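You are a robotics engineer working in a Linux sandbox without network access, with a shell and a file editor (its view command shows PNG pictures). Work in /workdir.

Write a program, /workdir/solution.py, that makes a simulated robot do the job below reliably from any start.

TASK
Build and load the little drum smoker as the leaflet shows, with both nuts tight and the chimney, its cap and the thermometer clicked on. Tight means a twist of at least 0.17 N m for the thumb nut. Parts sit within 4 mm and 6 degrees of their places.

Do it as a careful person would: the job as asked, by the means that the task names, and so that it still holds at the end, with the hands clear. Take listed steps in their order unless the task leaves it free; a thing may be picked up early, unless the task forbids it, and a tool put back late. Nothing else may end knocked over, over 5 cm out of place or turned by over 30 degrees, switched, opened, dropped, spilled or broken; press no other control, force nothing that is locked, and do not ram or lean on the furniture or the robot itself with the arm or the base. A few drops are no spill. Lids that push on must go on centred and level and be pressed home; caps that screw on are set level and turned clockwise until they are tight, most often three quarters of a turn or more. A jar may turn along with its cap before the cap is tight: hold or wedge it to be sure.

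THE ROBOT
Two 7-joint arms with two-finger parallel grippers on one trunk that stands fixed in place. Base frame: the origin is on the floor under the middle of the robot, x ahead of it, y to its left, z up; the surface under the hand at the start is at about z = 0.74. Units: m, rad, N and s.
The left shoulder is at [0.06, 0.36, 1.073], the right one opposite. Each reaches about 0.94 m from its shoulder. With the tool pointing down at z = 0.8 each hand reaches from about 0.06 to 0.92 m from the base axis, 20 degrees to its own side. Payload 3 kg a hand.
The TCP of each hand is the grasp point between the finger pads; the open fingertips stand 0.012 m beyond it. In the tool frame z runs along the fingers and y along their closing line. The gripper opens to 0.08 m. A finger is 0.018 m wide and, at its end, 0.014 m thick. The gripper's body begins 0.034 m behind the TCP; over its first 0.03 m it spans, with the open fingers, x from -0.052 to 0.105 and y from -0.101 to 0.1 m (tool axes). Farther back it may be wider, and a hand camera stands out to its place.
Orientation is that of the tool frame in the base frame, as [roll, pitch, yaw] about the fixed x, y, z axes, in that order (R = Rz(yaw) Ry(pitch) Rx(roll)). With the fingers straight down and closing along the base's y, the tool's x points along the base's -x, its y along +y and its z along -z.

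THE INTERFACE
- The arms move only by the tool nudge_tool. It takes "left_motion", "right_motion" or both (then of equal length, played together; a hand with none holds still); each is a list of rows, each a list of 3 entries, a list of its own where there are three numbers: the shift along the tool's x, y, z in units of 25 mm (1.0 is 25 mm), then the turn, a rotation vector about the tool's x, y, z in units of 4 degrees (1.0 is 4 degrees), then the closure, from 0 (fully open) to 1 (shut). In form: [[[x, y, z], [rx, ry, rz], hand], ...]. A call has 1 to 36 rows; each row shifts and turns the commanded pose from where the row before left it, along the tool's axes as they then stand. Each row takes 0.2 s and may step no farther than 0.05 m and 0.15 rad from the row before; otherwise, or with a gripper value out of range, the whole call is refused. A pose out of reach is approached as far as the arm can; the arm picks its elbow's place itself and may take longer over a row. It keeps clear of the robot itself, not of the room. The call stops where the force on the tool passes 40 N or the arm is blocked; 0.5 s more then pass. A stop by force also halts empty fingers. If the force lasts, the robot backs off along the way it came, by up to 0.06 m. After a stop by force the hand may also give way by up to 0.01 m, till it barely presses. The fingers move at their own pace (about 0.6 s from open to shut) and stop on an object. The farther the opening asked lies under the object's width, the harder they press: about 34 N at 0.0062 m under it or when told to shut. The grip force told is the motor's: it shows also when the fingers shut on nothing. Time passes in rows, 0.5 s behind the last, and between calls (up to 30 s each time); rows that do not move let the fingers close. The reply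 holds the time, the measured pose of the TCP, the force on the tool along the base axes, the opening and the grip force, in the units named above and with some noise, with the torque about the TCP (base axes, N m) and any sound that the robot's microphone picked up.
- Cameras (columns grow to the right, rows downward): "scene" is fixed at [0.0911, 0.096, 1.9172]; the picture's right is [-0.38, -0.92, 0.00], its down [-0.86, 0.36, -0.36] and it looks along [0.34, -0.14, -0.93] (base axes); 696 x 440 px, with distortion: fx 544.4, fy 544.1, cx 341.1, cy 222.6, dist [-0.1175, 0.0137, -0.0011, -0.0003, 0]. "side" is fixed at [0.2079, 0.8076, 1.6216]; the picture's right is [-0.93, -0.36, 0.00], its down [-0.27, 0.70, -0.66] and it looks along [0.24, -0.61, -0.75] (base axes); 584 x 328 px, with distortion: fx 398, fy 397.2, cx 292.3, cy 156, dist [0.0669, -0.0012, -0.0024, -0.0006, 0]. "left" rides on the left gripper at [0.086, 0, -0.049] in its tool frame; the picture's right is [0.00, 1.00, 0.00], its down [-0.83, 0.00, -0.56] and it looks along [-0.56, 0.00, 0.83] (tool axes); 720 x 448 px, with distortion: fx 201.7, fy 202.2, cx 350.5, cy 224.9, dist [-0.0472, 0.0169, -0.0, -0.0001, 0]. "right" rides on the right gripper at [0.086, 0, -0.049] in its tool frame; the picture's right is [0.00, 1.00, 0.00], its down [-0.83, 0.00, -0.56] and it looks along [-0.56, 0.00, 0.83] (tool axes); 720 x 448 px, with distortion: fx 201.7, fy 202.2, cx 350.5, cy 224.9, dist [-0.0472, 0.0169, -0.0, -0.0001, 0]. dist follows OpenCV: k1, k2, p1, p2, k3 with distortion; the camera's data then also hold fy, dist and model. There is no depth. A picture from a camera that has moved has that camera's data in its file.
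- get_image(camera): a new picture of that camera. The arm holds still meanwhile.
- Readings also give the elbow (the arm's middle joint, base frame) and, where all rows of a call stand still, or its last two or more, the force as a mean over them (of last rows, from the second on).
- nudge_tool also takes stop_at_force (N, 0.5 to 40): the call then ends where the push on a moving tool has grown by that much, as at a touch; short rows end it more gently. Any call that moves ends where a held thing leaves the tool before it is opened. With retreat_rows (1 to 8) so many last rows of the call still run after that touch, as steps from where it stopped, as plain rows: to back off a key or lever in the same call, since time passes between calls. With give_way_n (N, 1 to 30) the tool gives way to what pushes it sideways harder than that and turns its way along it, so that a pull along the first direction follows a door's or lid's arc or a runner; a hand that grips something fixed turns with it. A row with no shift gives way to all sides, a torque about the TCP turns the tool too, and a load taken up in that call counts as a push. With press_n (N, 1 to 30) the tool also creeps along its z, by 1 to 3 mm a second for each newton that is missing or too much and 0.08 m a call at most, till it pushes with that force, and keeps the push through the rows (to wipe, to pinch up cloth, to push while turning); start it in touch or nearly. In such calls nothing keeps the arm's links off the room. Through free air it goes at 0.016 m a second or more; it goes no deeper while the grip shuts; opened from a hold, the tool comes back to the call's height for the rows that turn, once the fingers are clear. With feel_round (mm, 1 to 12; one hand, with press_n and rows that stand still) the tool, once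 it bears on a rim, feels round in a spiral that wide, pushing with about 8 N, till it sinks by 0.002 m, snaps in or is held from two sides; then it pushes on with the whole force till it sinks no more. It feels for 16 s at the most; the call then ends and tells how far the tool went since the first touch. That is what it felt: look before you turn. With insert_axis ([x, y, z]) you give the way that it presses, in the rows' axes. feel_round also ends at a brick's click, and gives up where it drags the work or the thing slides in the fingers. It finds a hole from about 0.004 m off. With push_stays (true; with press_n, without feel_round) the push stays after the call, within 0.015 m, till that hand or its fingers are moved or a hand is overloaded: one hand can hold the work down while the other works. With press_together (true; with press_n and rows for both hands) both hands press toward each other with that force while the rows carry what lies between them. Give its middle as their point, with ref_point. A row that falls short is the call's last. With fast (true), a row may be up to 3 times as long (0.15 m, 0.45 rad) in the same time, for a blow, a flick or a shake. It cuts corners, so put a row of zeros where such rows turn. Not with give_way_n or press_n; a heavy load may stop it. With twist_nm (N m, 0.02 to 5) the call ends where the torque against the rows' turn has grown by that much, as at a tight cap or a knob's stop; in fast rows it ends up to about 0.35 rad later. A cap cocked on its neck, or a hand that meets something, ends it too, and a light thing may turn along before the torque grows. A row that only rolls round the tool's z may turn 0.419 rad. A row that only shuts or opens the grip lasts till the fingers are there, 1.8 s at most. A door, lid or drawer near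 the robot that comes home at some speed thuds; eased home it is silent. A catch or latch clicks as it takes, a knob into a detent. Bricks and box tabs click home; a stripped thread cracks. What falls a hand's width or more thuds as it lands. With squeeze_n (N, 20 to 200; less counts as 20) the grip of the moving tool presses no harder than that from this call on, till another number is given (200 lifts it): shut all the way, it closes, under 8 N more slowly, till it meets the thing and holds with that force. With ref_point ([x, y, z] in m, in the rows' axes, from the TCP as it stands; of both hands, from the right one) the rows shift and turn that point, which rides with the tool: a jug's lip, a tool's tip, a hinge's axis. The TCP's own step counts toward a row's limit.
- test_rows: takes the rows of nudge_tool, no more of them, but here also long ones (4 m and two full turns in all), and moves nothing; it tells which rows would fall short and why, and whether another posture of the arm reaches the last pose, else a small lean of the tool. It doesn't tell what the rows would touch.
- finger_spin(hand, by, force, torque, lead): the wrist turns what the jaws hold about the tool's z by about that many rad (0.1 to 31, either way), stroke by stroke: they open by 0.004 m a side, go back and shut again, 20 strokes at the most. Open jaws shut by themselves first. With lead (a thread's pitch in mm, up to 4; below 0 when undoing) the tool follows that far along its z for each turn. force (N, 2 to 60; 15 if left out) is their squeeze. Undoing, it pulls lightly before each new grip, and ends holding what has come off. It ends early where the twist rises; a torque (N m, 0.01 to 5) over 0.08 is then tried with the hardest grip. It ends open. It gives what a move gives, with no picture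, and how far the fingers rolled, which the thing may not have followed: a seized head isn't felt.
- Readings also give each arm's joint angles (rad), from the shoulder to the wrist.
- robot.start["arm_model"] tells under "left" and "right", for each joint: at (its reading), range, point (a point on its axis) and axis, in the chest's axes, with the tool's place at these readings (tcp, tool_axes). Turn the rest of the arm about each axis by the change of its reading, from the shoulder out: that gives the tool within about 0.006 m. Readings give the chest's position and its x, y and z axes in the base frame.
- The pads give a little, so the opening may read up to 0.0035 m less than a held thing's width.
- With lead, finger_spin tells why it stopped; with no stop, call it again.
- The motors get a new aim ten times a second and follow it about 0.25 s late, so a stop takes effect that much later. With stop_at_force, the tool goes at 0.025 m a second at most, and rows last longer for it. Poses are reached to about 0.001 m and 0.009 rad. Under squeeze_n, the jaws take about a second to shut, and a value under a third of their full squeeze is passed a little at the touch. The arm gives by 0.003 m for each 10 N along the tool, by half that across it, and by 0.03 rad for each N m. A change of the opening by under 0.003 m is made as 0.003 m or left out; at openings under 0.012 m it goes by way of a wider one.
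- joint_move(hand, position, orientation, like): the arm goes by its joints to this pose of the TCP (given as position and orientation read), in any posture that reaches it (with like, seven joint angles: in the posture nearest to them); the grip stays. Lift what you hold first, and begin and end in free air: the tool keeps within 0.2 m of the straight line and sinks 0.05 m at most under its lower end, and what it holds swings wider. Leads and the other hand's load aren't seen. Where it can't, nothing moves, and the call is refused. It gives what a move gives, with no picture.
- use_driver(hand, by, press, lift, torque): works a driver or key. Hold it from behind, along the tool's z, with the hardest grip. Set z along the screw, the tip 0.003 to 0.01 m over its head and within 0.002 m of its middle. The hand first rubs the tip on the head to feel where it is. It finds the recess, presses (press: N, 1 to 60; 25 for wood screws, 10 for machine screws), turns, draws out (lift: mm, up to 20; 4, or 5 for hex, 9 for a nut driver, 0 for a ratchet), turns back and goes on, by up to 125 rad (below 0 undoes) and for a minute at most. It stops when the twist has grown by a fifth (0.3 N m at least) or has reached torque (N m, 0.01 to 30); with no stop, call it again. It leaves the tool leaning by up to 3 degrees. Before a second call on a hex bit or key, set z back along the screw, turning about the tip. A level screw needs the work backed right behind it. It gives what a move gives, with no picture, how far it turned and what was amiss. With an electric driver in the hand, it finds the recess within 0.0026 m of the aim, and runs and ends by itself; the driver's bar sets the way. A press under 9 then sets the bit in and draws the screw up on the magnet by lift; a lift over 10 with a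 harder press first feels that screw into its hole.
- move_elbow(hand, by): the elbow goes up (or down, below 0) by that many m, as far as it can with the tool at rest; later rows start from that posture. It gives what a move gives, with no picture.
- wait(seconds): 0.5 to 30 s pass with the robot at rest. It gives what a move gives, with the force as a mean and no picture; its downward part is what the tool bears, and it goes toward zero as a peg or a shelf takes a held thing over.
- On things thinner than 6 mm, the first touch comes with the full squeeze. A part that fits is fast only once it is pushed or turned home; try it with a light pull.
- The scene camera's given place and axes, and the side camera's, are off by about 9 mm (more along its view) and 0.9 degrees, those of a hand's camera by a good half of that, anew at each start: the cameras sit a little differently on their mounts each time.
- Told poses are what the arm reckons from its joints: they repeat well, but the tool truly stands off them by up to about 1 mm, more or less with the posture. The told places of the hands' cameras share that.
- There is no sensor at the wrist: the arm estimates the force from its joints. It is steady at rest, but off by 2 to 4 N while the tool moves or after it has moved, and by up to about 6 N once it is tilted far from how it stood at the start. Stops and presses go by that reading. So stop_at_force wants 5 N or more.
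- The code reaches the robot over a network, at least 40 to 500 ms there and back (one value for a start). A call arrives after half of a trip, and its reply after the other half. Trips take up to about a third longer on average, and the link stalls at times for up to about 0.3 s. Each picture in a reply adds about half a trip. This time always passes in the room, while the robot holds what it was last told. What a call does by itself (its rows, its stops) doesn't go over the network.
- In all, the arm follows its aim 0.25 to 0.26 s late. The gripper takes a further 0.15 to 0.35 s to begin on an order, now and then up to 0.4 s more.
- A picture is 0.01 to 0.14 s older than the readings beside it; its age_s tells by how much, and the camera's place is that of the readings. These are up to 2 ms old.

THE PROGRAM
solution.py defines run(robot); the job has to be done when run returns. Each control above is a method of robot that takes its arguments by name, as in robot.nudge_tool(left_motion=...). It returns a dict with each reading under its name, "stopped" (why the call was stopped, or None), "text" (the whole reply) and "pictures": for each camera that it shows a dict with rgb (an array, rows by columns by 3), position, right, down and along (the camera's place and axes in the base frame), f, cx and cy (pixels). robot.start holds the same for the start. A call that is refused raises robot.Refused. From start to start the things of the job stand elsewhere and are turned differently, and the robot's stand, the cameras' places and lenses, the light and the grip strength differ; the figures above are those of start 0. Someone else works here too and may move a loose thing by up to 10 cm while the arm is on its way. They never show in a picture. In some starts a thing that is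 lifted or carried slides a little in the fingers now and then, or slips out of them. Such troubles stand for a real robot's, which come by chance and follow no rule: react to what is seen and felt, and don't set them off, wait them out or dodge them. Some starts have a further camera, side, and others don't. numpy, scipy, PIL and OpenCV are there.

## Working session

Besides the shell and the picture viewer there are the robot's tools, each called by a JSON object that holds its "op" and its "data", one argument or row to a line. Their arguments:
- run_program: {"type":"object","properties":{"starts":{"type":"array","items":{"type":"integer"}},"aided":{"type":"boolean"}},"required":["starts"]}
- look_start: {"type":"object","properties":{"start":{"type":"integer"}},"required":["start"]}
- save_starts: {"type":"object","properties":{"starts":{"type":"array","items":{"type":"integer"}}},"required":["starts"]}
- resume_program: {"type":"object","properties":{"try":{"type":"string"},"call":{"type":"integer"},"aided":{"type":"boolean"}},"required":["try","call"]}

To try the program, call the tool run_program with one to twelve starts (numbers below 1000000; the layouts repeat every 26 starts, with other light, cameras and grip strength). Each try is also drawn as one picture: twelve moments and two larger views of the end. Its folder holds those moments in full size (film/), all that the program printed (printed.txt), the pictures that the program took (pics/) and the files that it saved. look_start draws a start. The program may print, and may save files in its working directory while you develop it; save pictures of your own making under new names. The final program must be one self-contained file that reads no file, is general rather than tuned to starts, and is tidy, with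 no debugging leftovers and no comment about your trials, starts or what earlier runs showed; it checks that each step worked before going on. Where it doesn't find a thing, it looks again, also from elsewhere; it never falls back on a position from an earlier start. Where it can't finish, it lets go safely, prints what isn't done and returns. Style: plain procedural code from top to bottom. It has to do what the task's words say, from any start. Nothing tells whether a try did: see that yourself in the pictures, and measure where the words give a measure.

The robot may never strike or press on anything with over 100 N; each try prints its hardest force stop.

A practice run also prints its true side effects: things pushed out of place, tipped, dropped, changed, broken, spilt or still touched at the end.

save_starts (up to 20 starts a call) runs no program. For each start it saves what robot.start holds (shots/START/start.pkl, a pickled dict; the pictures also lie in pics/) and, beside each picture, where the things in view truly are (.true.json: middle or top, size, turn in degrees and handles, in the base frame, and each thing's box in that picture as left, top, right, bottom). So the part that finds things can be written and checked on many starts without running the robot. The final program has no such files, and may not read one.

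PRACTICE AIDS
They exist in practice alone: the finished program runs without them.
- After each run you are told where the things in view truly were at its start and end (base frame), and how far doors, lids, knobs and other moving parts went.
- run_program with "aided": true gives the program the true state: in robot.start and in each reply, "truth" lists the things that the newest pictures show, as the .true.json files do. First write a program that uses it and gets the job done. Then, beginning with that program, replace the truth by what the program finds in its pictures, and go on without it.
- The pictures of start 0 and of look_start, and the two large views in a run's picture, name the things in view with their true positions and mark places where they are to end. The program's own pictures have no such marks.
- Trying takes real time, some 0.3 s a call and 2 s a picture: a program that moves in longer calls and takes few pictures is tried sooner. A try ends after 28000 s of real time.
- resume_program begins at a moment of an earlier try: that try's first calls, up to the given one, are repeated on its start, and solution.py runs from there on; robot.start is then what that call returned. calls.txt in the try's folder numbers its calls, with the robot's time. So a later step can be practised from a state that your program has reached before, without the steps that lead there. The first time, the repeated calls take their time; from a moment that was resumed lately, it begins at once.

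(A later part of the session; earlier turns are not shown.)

```bash
cd /workdir && ls && wc -l src/*.py && cat src/a_geom.py src/b_parts.py
```

```text
__pycache__
dev
pics
runs
shots
solution.py
src
start0
v
  195 src/a_geom.py
   74 src/b_parts.py
  119 src/c_motion.py
  189 src/d_see.py
   47 src/e_calib.py
  158 src/f_find.py
  782 total
"""Builds and loads the little drum smoker. Lengths are in mm, angles in degrees, poses are 4 x 4 matrices."""
from functools import lru_cache

import cv2
import numpy as np
from scipy import ndimage
from scipy.spatial import KDTree
from scipy.spatial.transform import Rotation

X, Y, Z = np.eye(3)


# ---------------------------------------------------------------- poses

def pose(place=(0, 0, 0), turn=(0, 0, 0)):
    """The pose with this place and this rotation vector."""
    T = np.eye(4)
    T[:3, :3] = Rotation.from_rotvec(np.array(turn, float), degrees=True).as_matrix()
    T[:3, 3] = place
    return T


def shift(x=0.0, y=0.0, z=0.0):
    return pose((x, y, z))


def spin(angle, axis=Z):
    return pose(turn=angle * axis)


def inv(T):
    return np.linalg.inv(T)


def apply(T, points):
    return np.asarray(points, float) @ T[:3, :3].T + T[:3, 3]


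def unit(v):
    return v / np.maximum(np.linalg.norm(v, axis=-1, keepdims=True), 1e-9)


def rotvec(T):
    return Rotation.from_matrix(T[:3, :3]).as_rotvec(degrees=True)


def nudged(T, step):
    """T shifted by step[:3] and turned about its own origin by step[3:], both in the outer axes."""
    out = pose(turn=step[3:]) @ T
    out[:3, 3] = T[:3, 3] + step[:3]
    return out


def apart(A, B):
    """The step that nudges pose A onto pose B."""
    return np.r_[B[:3, 3] - A[:3, 3], rotvec(B @ inv(A))]


def heading(v):
    return np.degrees(np.arctan2(v[1], v[0]))


def angle(a, b):
    return np.degrees(np.arccos(np.clip(unit(a) @ unit(b), -1, 1)))


def wrap(a, period=360):
    return (a + period / 2) % period - period / 2


# ---------------------------------------------------------------- solids

def lathe(profile, x=0.0, y=0.0):
    """A solid of revolution about an upright axis; the profile lists (radius, height)."""
    return dict(profile=np.array(profile, float), at=np.array([x, y, 0.0]))


def post(radius, low, high, x=0.0, y=0.0):
    return lathe([(0, low), (radius, low), (radius, high), (0, high)], x, y)


def tube(inner, outer, low, high, x=0.0, y=0.0):
    return lathe([(inner, low), (outer, low), (outer, high), (inner, high), (inner, low)], x, y)


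def box(xs, ys, zs):
    return dict(low=np.min([xs, ys, zs], 1).astype(float), high=np.max([xs, ys, zs], 1).astype(float))


def first_hit(solids, origins, rays, skip=0.8):
    """How far each ray runs, beyond skip, before it meets a solid, and which solid that is."""
    origins = np.broadcast_to(origins, rays.shape)
    rays = np.where(np.abs(rays) < 1e-9, 1e-9, rays)
    runs = []
    for solid in solids:
        if 'low' in solid:
            a, b = (solid['low'] - origins) / rays, (solid['high'] - origins) / rays
            near, far = np.minimum(a, b).max(1), np.maximum(a, b).min(1)
            runs.append(np.where((far > near + 1e-3) & (far > skip), np.maximum(near, skip), np.inf))
            continue
        (r0, z0), (r1, z1) = solid['profile'][:-1].T, solid['profile'][1:].T
        (px, py, pz), (dx, dy, dz) = (origins - solid['at']).T[..., None], rays.T[..., None]
        flat = z0 == z1
        slope = (r1 - r0) / np.where(flat, 1, z1 - z0)
        radius = r0 + slope * (pz - z0)
        a = dx * dx + dy * dy - (slope * dz) ** 2 + 1e-12
        b = px * dx + py * dy - radius * slope * dz
        root = b * b - a * (px * px + py * py - radius ** 2)
        t = (-b + np.sqrt(np.abs(root)) * np.array([-1, 1])[:, None, None]) / a
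        t = np.where(flat, (z0 - pz) / dz, t)
        r, z = np.hypot(px + t * dx, py + t * dy), pz + t * dz
        met = np.where(flat, (r - r0) * (r - r1) < 0, (root > 0) & ((z - z0) * (z - z1) < 0)) & (t > skip)
        runs.append(np.where(met, t, np.inf).min((0, 2)))
    return np.min(runs, 0), np.argmin(runs, 0)


def edges(solids, eye, step):
    """Points on the edges of the solids as seen from eye, their tangents, and which lie on an outline."""
    points, tangents, outline = [], [], []

    def line(a, b, is_outline):
        n = max(1, int(np.linalg.norm(b - a) / step))
        points.append(a + np.outer((np.arange(n) + 0.5) / n, b - a))
        tangents.append(np.tile(unit(b - a), (n, 1)))
        outline.append(np.full(n, is_outline))

    for solid in solids:
        if 'low' in solid:
            ends = solid['low'], solid['high']
            facing = eye < ends[0], eye > ends[1]
            for k, i, j in (0, 1, 2), (1, 2, 0), (2, 0, 1):
                for m, n in (0, 0), (0, 1), (1, 0), (1, 1):
                    if facing[m][i] or facing[n][j]:
                        a, b = ends[0].copy(), ends[1].copy()
                        a[i] = b[i] = ends[m][i]
                        a[j] = b[j] = ends[n][j]
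                        line(a, b, facing[m][i] != facing[n][j])
            continue
        profile, seen_from = solid['profile'], eye - solid['at']
        far, side = np.hypot(*seen_from[:2]) + 1e-9, np.arctan2(seen_from[1], seen_from[0])
        dr, dz = np.diff(profile, axis=0).T
        limit = dz * profile[:-1, 0] + dr * (seen_from[2] - profile[:-1, 1])
        for i, (r, z) in enumerate(profile[:-1]):
            if r > 0:
                n = max(10, int(2 * np.pi * r / step))
                phi = np.arange(n) * 2 * np.pi / n
                here, before = (dz[k] * far * np.cos(phi - side) > limit[k] for k in (i, i - 1))
                sharp = angle(np.r_[dr[i], dz[i]], np.r_[dr[i - 1], dz[i - 1]]) > 55
                shown = here | before if sharp else here != before
                phi, n = phi[shown], shown.sum()
                points.append(solid['at'] + np.c_[r * np.cos(phi), r * np.sin(phi), np.full(n, z)])
                tangents.append(np.c_[-np.sin(phi), np.cos(phi), np.zeros(n)])
                outline.append((here != before)[shown])
            if dz[i] > step / 2 and abs(limit[i]) < dz[i] * far:
                for phi in side + np.array([-1, 1]) * np.arccos(limit[i] / (dz[i] * far)):
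                    out = np.array([np.cos(phi), np.sin(phi), 0])
                    line(*(solid['at'] + out * r + Z * z for r, z in profile[i:i + 2]), True)
    return np.vstack(points), np.vstack(tangents), np.concatenate(outline)


def skin(solid, step):
    """Points all over the surface of a solid, at most step apart."""
    def spread(a, b):
        return np.linspace(a, b, int(np.linalg.norm(b - a) / step) + 2)

    if 'low' in solid:
        points = np.stack(np.meshgrid(*map(spread, solid['low'], solid['high'])), -1).reshape(-1, 3)
        return points[((points == solid['low']) | (points == solid['high'])).any(1)]
    rings = np.vstack([spread(a, b) for a, b in zip(solid['profile'], solid['profile'][1:])])
    turns = [spread(0, 2 * np.pi * r)[1:] / max(r, 1e-9) for r, _ in rings]
    return solid['at'] + np.vstack([np.c_[r * np.cos(phi), r * np.sin(phi), np.full(len(phi), z)]
                                    for (r, z), phi in zip(rings, turns)])


def distance(solids, points):
    """How near the nearest point comes to the solids."""
    least = np.inf
    for solid in solids:
        if 'low' in solid:
            beyond = np.maximum(solid['low'] - points, points - solid['high'])
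            each = np.linalg.norm(np.maximum(beyond, 0), axis=1) + np.minimum(beyond.max(1), 0)
        else:
            x, y, z = (points - solid['at']).T
            side, out = np.diff(solid['profile'], axis=0), np.c_[np.hypot(x, y), z][:, None] - solid['profile'][:-1]
            along = np.clip((out * side).sum(2) / (side * side).sum(1), 0, 1)
            each = np.linalg.norm(out - along[..., None] * side, axis=2)
        least = min(least, each.min(initial=np.inf))
    return least


def model(solids, step=4.0):
    """The solids with points on their surface and a ball around them."""
    cloud = np.vstack([skin(solid, step) for solid in solids])
    middle = (cloud.min(0) + cloud.max(0)) / 2
    return dict(solids=solids, cloud=cloud, middle=middle, radius=np.linalg.norm(cloud - middle, axis=1).max())


# ---------------------------------------------------------------- the kit
# Most parts have their origin in the middle of their foot. On the smoker, x runs toward the right ear.

def both(make):
    return [make(-1), make(1)]


def ears(start, low):
    return both(lambda s: box((s * start, s * 132), (-15, 15), (low, low + 3)))


def saddle(s, y):
    xs = s * 54, s * 66
    return [box(xs, (y - 7.4, y + 7.4), (94.5, 97))] + both(lambda t: box(xs, (y + t * 7.4, y + t * 9.7), (94.5, 106)))


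PEGS = (42, 0), (0, 42), (-42, 0), (0, -42)
MAT_THICKNESS = 12
SHAPES = {
    'base': [lathe([(0, 24), (71.5, 24), (71.5, 67), (80, 67), (80, 70), (69, 70), (69, 26), (0, 26)])]
    + ears(79, 67) + both(lambda s: post(2.8, 70, 87.5, s * 116)),
    'basket': [lathe([(0, 0), (66, 0), (66, 20), (64, 20), (64, 3), (18, 3), (18, 11), (15.5, 11), (15.5, 3), (0, 3)])]
    + [lathe([(0, 3), (3.7, 3), (3.7, 14), (1.2, 21), (0, 21)], *at) for at in PEGS],
    'briquette': [tube(6.4, 16, 0, 34)],
    'chunk': [post(14, 0, 38)],
    'drum': [tube(72.5, 75, 0, 120)] + ears(74, 0) + both(lambda s: post(4, 2.9, 3.05, s * 116))
    + [solid for s in (-1, 1) for y in (-24, 24) for solid in saddle(s, y)],
    'nut': [lathe([(0, 0), (7.5, 0), (7.5, 8), (12.4, 8), (12.4, 21.5), (0, 21.5)])],
    'rod': [post(5, -65, 65)],
    'hanger': [lathe([(0, -85), (7, -82), (10.7, -74), (10.7, -21), (7, -13), (0, -10)]),
               box((-7, 7), (-7, 7), (1.5, 18)), box((-6.2, 6.2), (-34, 34), (0, 1.5))],
    'lid': [lathe([(0, 0), (79.5, 0), (79.5, 10), (75, 12), (75, 30), (68, 38), (6, 38), (6, 49), (13, 49), (13, 66),
                   (0, 66)]), tube(3, 8, 38, 58, -46), post(12, 38, 48, 45)],
    'thermometer': [lathe([(0, 0), (2.2, 0), (2.2, 18), (5.4, 18), (5.4, 26), (17.5, 26), (17.5, 37), (0, 37)])],
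    'chimney': [tube(12, 14.5, 0, 48)],
    'cap': [lathe([(0, 0), (18.2, 0), (18.2, 12), (16.5, 14.6), (13.5, 16.9), (10, 18.3), (5, 19.5), (0, 20)])],
    'rack': both(lambda s: box((s * 19.7, s * 28.2), (-94.5, 94.5), (88, 97.5)))
    + both(lambda s: box((-28.2, 28.2), (s * 85, s * 94.5), (0, 88))),
    'rests': both(lambda s: box((s * 46, s * 54), (-10, 10), (0, 16))),
    'block': [box((-14, 14), (-14, 14), (0, 23.5))],
    'mat': [box((-448.5, 448.5), (-176.5, 176.5), (-MAT_THICKNESS, 0))],
    'leaflet': [box((-204, 204), (0, 1), (0, 292))],
}
MODELS = {kind: model(solids, 12 if kind in ('mat', 'leaflet') else 4) for kind, solids in SHAPES.items()}
# Colours are log(red / green), log(blue / green) and log brightness, each less that of the mat.
STEEL, BLACK, WOOD = (0.12, 0.17, 0.25), (0.15, 0.15, -1.05), (0.37, -0.25, 0.05)
COLOURS = dict(basket=STEEL, rod=STEEL, chimney=STEEL, thermometer=STEEL, briquette=BLACK, lid=BLACK,
               drum=(0.9, -0.05, -1.0), chunk=(0.36, -0.15, -0.85), nut=(0.35, -1.0, -0.5), cap=(0.7, -0.47, -0.2))
PALM = [box((-19, 19), (-101, 101), (-34.4, -100)), box((-28, 36), (-98, 98), (-42, -100)),
        box((-52, 0), (-19, 19), (-42.7, -100))]
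WRIST = model([box((86, 100), (-14, 14), (-46.5, -100)), box((72, 105), (-14, 14), (-53, -100)),
               box((36, 110), (-14, 14), (-61, -100)), box((-48, 48), (-48, 48), (-100, -300))], 25)


@lru_cache(None)
def jaws(width):
    """The gripper, opened to this width, in the tool's axes."""
    steps = (9.5, 14, (12.3, -4)), (12, 20, (-4, -14)), (14, 26, (-14, -24)), (15, 32, (-24, -35))
    return model(PALM + [box((-half, half), (s * width / 2, s * (width / 2 + out)), zs)
                         for half, out, zs in steps for s in (-1, 1)], 15)


def thing(kind, T):
    return dict(MODELS[kind], kind=kind, pose=T)


def centre(part):
    return apply(part['pose'], part['middle'])


def lean(T):
    return angle(T[:3, 2], Z)
```

```bash
cd /workdir && cat src/c_motion.py src/d_see.py
```

```text
# ---------------------------------------------------------------- moving

HANDS = 'left', 'right'
SHOULDER = dict(left=np.array([60, 360, 1073]), right=np.array([60, -360, 1073]))
MID_YAW = dict(left=-45, right=45)
DOWN = spin(180, Y)
CAMERA = pose((86.15, 0, -48.65), -34.2 * Y) @ spin(90)

now = {}
bias = dict(left=np.zeros(6), right=np.zeros(6))
opening = dict(left=80, right=80)
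sounds = []


class Trouble(Exception):
    """A step did not go as planned."""


def call(control, **arguments):
    now['reading'] = reply = getattr(now['robot'], control)(**arguments)
    sounds.extend(str(value) for name, value in reply.items() if 'sound' in name and value)
    return reply


def told_tool(hand):
    T = shift(*np.multiply(now['reading'][hand + '_position'], 1000))
    T[:3, :3] = Rotation.from_euler('xyz', now['reading'][hand + '_orientation']).as_matrix()
    return T


def tool(hand):
    return nudged(told_tool(hand), bias[hand])


def gap(hand):
    return 1000 * now['reading'][hand + '_finger_gap']


def pointing(place, yaw=0.0, pitch=0.0):
    """The tool pointing down. At yaw 0 its camera is on the robot's side; pitch lowers the camera."""
    return pose(place, yaw * Z) @ spin(-pitch, Y) @ DOWN


def raised(T, height):
    return shift(z=height) @ T


def wrist_yaw(hand, T):
    """The yaw of the tool, counted within the range that the last joint has at this place."""
    _, _, z, w = Rotation.from_matrix((T @ DOWN)[:3, :3]).as_quat()
    middle = heading(T[:3, 3] - SHOULDER[hand]) + MID_YAW[hand]
    return middle + wrap(2 * heading((w, z)) - middle)


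def way(hand, start, goals, step, turn):
    """The poses on straight lines through the goals, at most step and turn apart."""
    poses = []
    for goal in goals:
        yaw = wrist_yaw(hand, goal) - wrist_yaw(hand, start)
        yaw = wrap(yaw) if abs(wrap(yaw)) < 25 else yaw
        lean = rotvec(spin(-yaw) @ goal @ inv(start))
        move = goal[:3, 3] - start[:3, 3]
        n = int(max(np.linalg.norm(move) / step, np.hypot(yaw, np.linalg.norm(lean)) / turn) + 1)
        for part in np.arange(1, n + 1) / n:
            T = spin(part * yaw) @ pose(turn=part * lean) @ start
            T[:3, 3] = start[:3, 3] + part * move
            poses.append(T)
        start = goal
    return poses


def rows(hand, poses, start=None):
    steps = [inv(a) @ b for a, b in zip([tool(hand) if start is None else start] + poses, poses)]
    return [[(T[:3, 3] / 25).tolist(), (rotvec(T) / 4).tolist(), 1 - opening[hand] / 80] for T in steps]


def play(hand, poses, **options):
    """Runs the tool through the poses and tells whether something stopped it."""
    motion = rows(hand, poses)
    for first in range(0, len(motion), 36):
        if call('nudge_tool', **{hand + '_motion': motion[first:first + 36]}, **options)['stopped']:
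            return True
    return False


def miss(hand, goal):
    step = apart(tool(hand), goal)
    return np.linalg.norm(step[:3]) + np.linalg.norm(step[3:])


def move(hand, *goals, step=35, within=6.0):
    if play(hand, way(hand, tool(hand), goals, step, 7)):
        raise Trouble(f'the {hand} hand met something on its way')
    for _ in range(3):
        if within < miss(hand, goals[-1]) < 25:
            play(hand, way(hand, tool(hand), goals[-1:], 10, 3))
    if miss(hand, goals[-1]) > max(within, 5):
        raise Trouble(f'the {hand} hand fell short')


def feel(hand, goal, force=6):
    """Goes slowly toward the goal and tells whether it touched something."""
    return play(hand, way(hand, tool(hand), [goal], 2.5, 2), stop_at_force=force)


def set_opening(hand, width, **options):
    opening[hand] = float(np.clip(width, 0, 80))
    play(hand, [tool(hand)], **options)


def reaches(hand, *goals):
    poses = way(hand, tool(hand), goals, 250, 45)
    try:
        reply = now['robot'].test_rows(**{hand + '_motion': rows(hand, poses)})
    except now['robot'].Refused:
        return False
    return not any('fall short' in name for name in reply)


# ---------------------------------------------------------------- pictures

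CONTRAST = np.array([(0.5, 2, 0), (0.5, -2, -2), (0.5, 0, 2)])
mount = dict(left=np.eye(4), right=np.eye(4))
fixed = {}


def make_view(hand, picture):
    told = shift(*np.multiply(picture['position'], 1000))
    told[:3, :3] = Rotation.from_matrix(np.c_[picture['right'], picture['down'], picture['along']]).as_matrix()
    view = dict(hand=hand, tool=told @ inv(CAMERA), gap=gap(hand), image=np.float32(picture['rgb']),
                focal=np.array([picture['f'], picture['fy']]), centre=np.array([picture['cx'], picture['cy']]),
                dist=picture['dist'][:4])
    view.update(grain=grain(view['image']), masks={})
    bias[hand] = apart(told_tool(hand), view['tool'])
    return view


def look(hand):
    return make_view(hand, now['robot'].get_image(camera=hand)['pictures'][hand])


def grain(image):
    """For each pixel the direction of its edge, as the cosine and sine of twice its angle; weak edges count less."""
    smooth = cv2.GaussianBlur(np.sqrt(image + 6), (0, 0), 0.8)
    gx, gy = (cv2.Sobel(smooth, -1, *order) for order in ((1, 0), (0, 1)))
    xx, yy, xy = (product.sum(2) for product in (gx * gx, gy * gy, gx * gy))
    return np.dstack([xx - yy, 2 * xy]) / (xx + yy + 4 * np.median(xx + yy) + 6)[..., None]


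def tint(colours):
    logs = np.log(colours + 12)
    return np.concatenate([logs[..., [0, 2]] - logs[..., [1]], logs.mean(-1, keepdims=True)], -1)


def likeness(colour, tints, slack=(0.16, 0.18, 0.55)):
    return np.exp(-(((tints - fixed['mat tint'] - colour) / slack) ** 2).sum(-1))


def mask(view, colour):
    """How like this colour each pixel is, in light or shade."""
    if colour not in view['masks']:
        tints = tint(cv2.GaussianBlur(view['image'], (0, 0), 0.7))
        view['masks'][colour] = np.float32(likeness(colour, tints, (0.13, 0.16, 1.1)))
    return view['masks'][colour]


def camera(view):
    return view['tool'] @ mount[view['hand']] @ CAMERA


def project(view, points):
    x, y, z = np.moveaxis(apply(inv(camera(view)), points), -1, 0)
    x, y = np.clip([x, y] / np.maximum(z, 1e-3), -2.5, 2.5)
    k1, k2, p1, p2 = view['dist']
    r = x * x + y * y
    scale = 1 + k1 * r + k2 * r * r + 2 * (p1 * y + p2 * x)
    return np.stack([x * scale + p2 * r, y * scale + p1 * r], -1) * view['focal'] + view['centre']


def sample(image, pixels):
    pixels = np.float32(pixels)
    flat = pixels.reshape(-1, 2)
    padded = np.resize(flat, (len(flat) // 1000 + 1, 1000, 2))
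    values = cv2.remap(image, padded, None, cv2.INTER_LINEAR)
    return values.reshape(padded.size // 2, -1)[:len(flat)].reshape(*pixels.shape[:-1], -1)


def in_picture(view, pixels):
    return ((pixels > 4) & (pixels < np.array(view['image'].shape[1::-1]) - 5)).all(-1)


def in_sight(view, points, things):
    """Which points the camera sees past its own hand and the things."""
    eye = camera(view)[:3, 3]
    seen = in_picture(view, project(view, points))
    rays, lengths = unit(eye - points), np.linalg.norm(eye - points, axis=1)
    for other in [dict(jaws(round(view['gap'])), pose=view['tool'])] + things:
        near = seen & (np.linalg.norm(np.cross(centre(other) - points, rays), axis=1) < other['radius'])
        if near.any():
            T = inv(other['pose'])
            seen[near] = first_hit(other['solids'], apply(T, points[near]), rays[near] @ T[:3, :3].T)[0] > lengths[near]
    return seen


def seen_edges(part, view, others, spacing=3.0):
    """The part's edges that show in the view, about spacing pixels apart: points, tangents, outline marks."""
    eye = apply(inv(part['pose']), camera(view)[:3, 3])
    step = max(spacing * np.linalg.norm(eye) / view['focal'][0], part['radius'] / 25)
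    points, tangents, outline = edges(part['solids'], eye, step)
    seen = in_sight(view, apply(part['pose'], points), others + [part])
    return points[seen], tangents[seen], outline[seen]


def normals(view, points, tangents):
    pixels = project(view, points)
    along = unit(project(view, points + 0.1 * tangents) - pixels)
    return pixels, along[..., ::-1] * (-1, 1)


def edge_support(view, points, tangents, shifts):
    """For each shift of the points, how well the picture's edges run along them, as a sum over the points."""
    across = normals(view, points, tangents)[1]
    wanted = np.c_[across[:, 0] ** 2 - across[:, 1] ** 2, 2 * across.prod(1)]
    return (sample(view['grain'], project(view, points + shifts[:, None])) * wanted).sum((1, 2))


def colour_support(view, points, tangents, shifts, middle, colour):
    """For each shift of an outline, how much more the colour shows just inside it than just outside, as a sum."""
    pixels, across = normals(view, points, tangents)
    out = 2 * across * np.sign((across * (pixels - project(view, middle))).sum(1, keepdims=True))
    pixels = project(view, points + shifts[:, None])
    return (sample(mask(view, colour), pixels - out) - sample(mask(view, colour), pixels + out)).sum((1, 2))


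def edge_offsets(view, points, tangents, reach):
    """Rows for a least-squares fit: pixels per mm of each point, pixels to the nearest edge, and a weight."""
    pixels, across = normals(view, points, tangents)
    offsets = np.arange(-reach - 1.5, reach + 1.6, 0.5)
    line = pixels[:, None] + offsets[:, None] * across[:, None]
    colours = sum(sample(view['image'], line + side * across[:, None, ::-1] * (-1, 1)) for side in (-1.2, 0, 1.2)) / 3
    colours = colours @ CONTRAST
    slope = np.linalg.norm(colours[:, 4:] - colours[:, :-4] + colours[:, 3:-1] - colours[:, 1:-3], axis=2) / 3
    before, here, after, offsets = slope[:, :-2], slope[:, 1:-1], slope[:, 2:], offsets[3:-3]
    merit = ((here >= after) & (here > before)) * np.sqrt(here) * np.exp(-1.5 * (offsets / reach) ** 2)
    best = np.arange(len(points)), merit.argmax(1)
    found = offsets[best[1]] + ((before - after) / np.minimum(before - 2 * here + after, -1e-6))[best].clip(-2, 2) / 4
    rates = np.stack([((project(view, points + 0.01 * e) - pixels) * across).sum(1) * 100 for e in (X, Y, Z)], 1)
    return rates, found, (merit[best] > 0) * np.clip(here[best] / 15, 0, 1) ** 2


def pose_rates(rates, points, T):
    """Pixels per step of the pose T that carries the points."""
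    return np.c_[rates, np.radians(np.cross(points - T[:3, 3], rates))]


def robust_step(rates, offsets, weights, reach, drift, leeway):
    """The step that best explains the offsets, while drift plus step stays within about leeway."""
    step, stiffness = np.zeros(len(drift)), 2 / np.square(leeway)
    for _ in range(5):
        trust = weights / (1 + (3 * (offsets - rates @ step) / reach) ** 2) ** 2
        step = np.linalg.solve(rates.T @ (rates * trust[:, None]) + np.diag(stiffness),
                               rates.T @ (trust * offsets) - stiffness * drift)
    return step


def grid(half, step, heights=(0,)):
    line = np.arange(-half, half + step / 2, step)
    return np.stack(np.meshgrid(line, line, heights), -1).reshape(-1, 3)


def scan(part, views, others, shifts):
    """The share of the part's edges that the views bear out, for each shift of the part."""
    total, count = np.zeros(len(shifts)), 15
    for view in views:
        points, tangents, outline = seen_edges(part, view, others, 5)
        points, tangents = apply(part['pose'], points), tangents @ part['pose'][:3, :3].T
        count += len(points)
        if len(points):
            total += edge_support(view, points, tangents, shifts)
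        if outline.any() and part['kind'] in COLOURS:
            total += 0.7 * colour_support(view, points[outline], tangents[outline], shifts, centre(part),
                                          COLOURS[part['kind']])
    return total / count


def slide(part, views, others, shifts):
    """The part, moved by the shift that the views bear out best."""
    support = scan(part, views, others, shifts)
    return dict(part, pose=shift(*shifts[support.argmax()]) @ part['pose'], support=support.max())


def fit(part, views, others, leeway, reaches=(4, 3, 2, 1.5)):
    """The part, moved so that its edges lie on those in the views; leeway is in mm and degrees."""
    T = part['pose']
    for reach in reaches:
        found = []
        for view in views:
            points, tangents, _ = seen_edges(dict(part, pose=T), view, others)
            if len(points):
                points = apply(T, points)
                rates, offsets, weights = edge_offsets(view, points, tangents @ T[:3, :3].T, reach)
                found.append((pose_rates(rates, points, T), offsets, weights))
        if found:
            T = nudged(T, robust_step(*map(np.concatenate, zip(*found)), reach, apart(part['pose'], T), leeway))
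    part = dict(part, pose=T)
    return dict(part, support=scan(part, views, others, np.zeros((1, 3)))[0])
```

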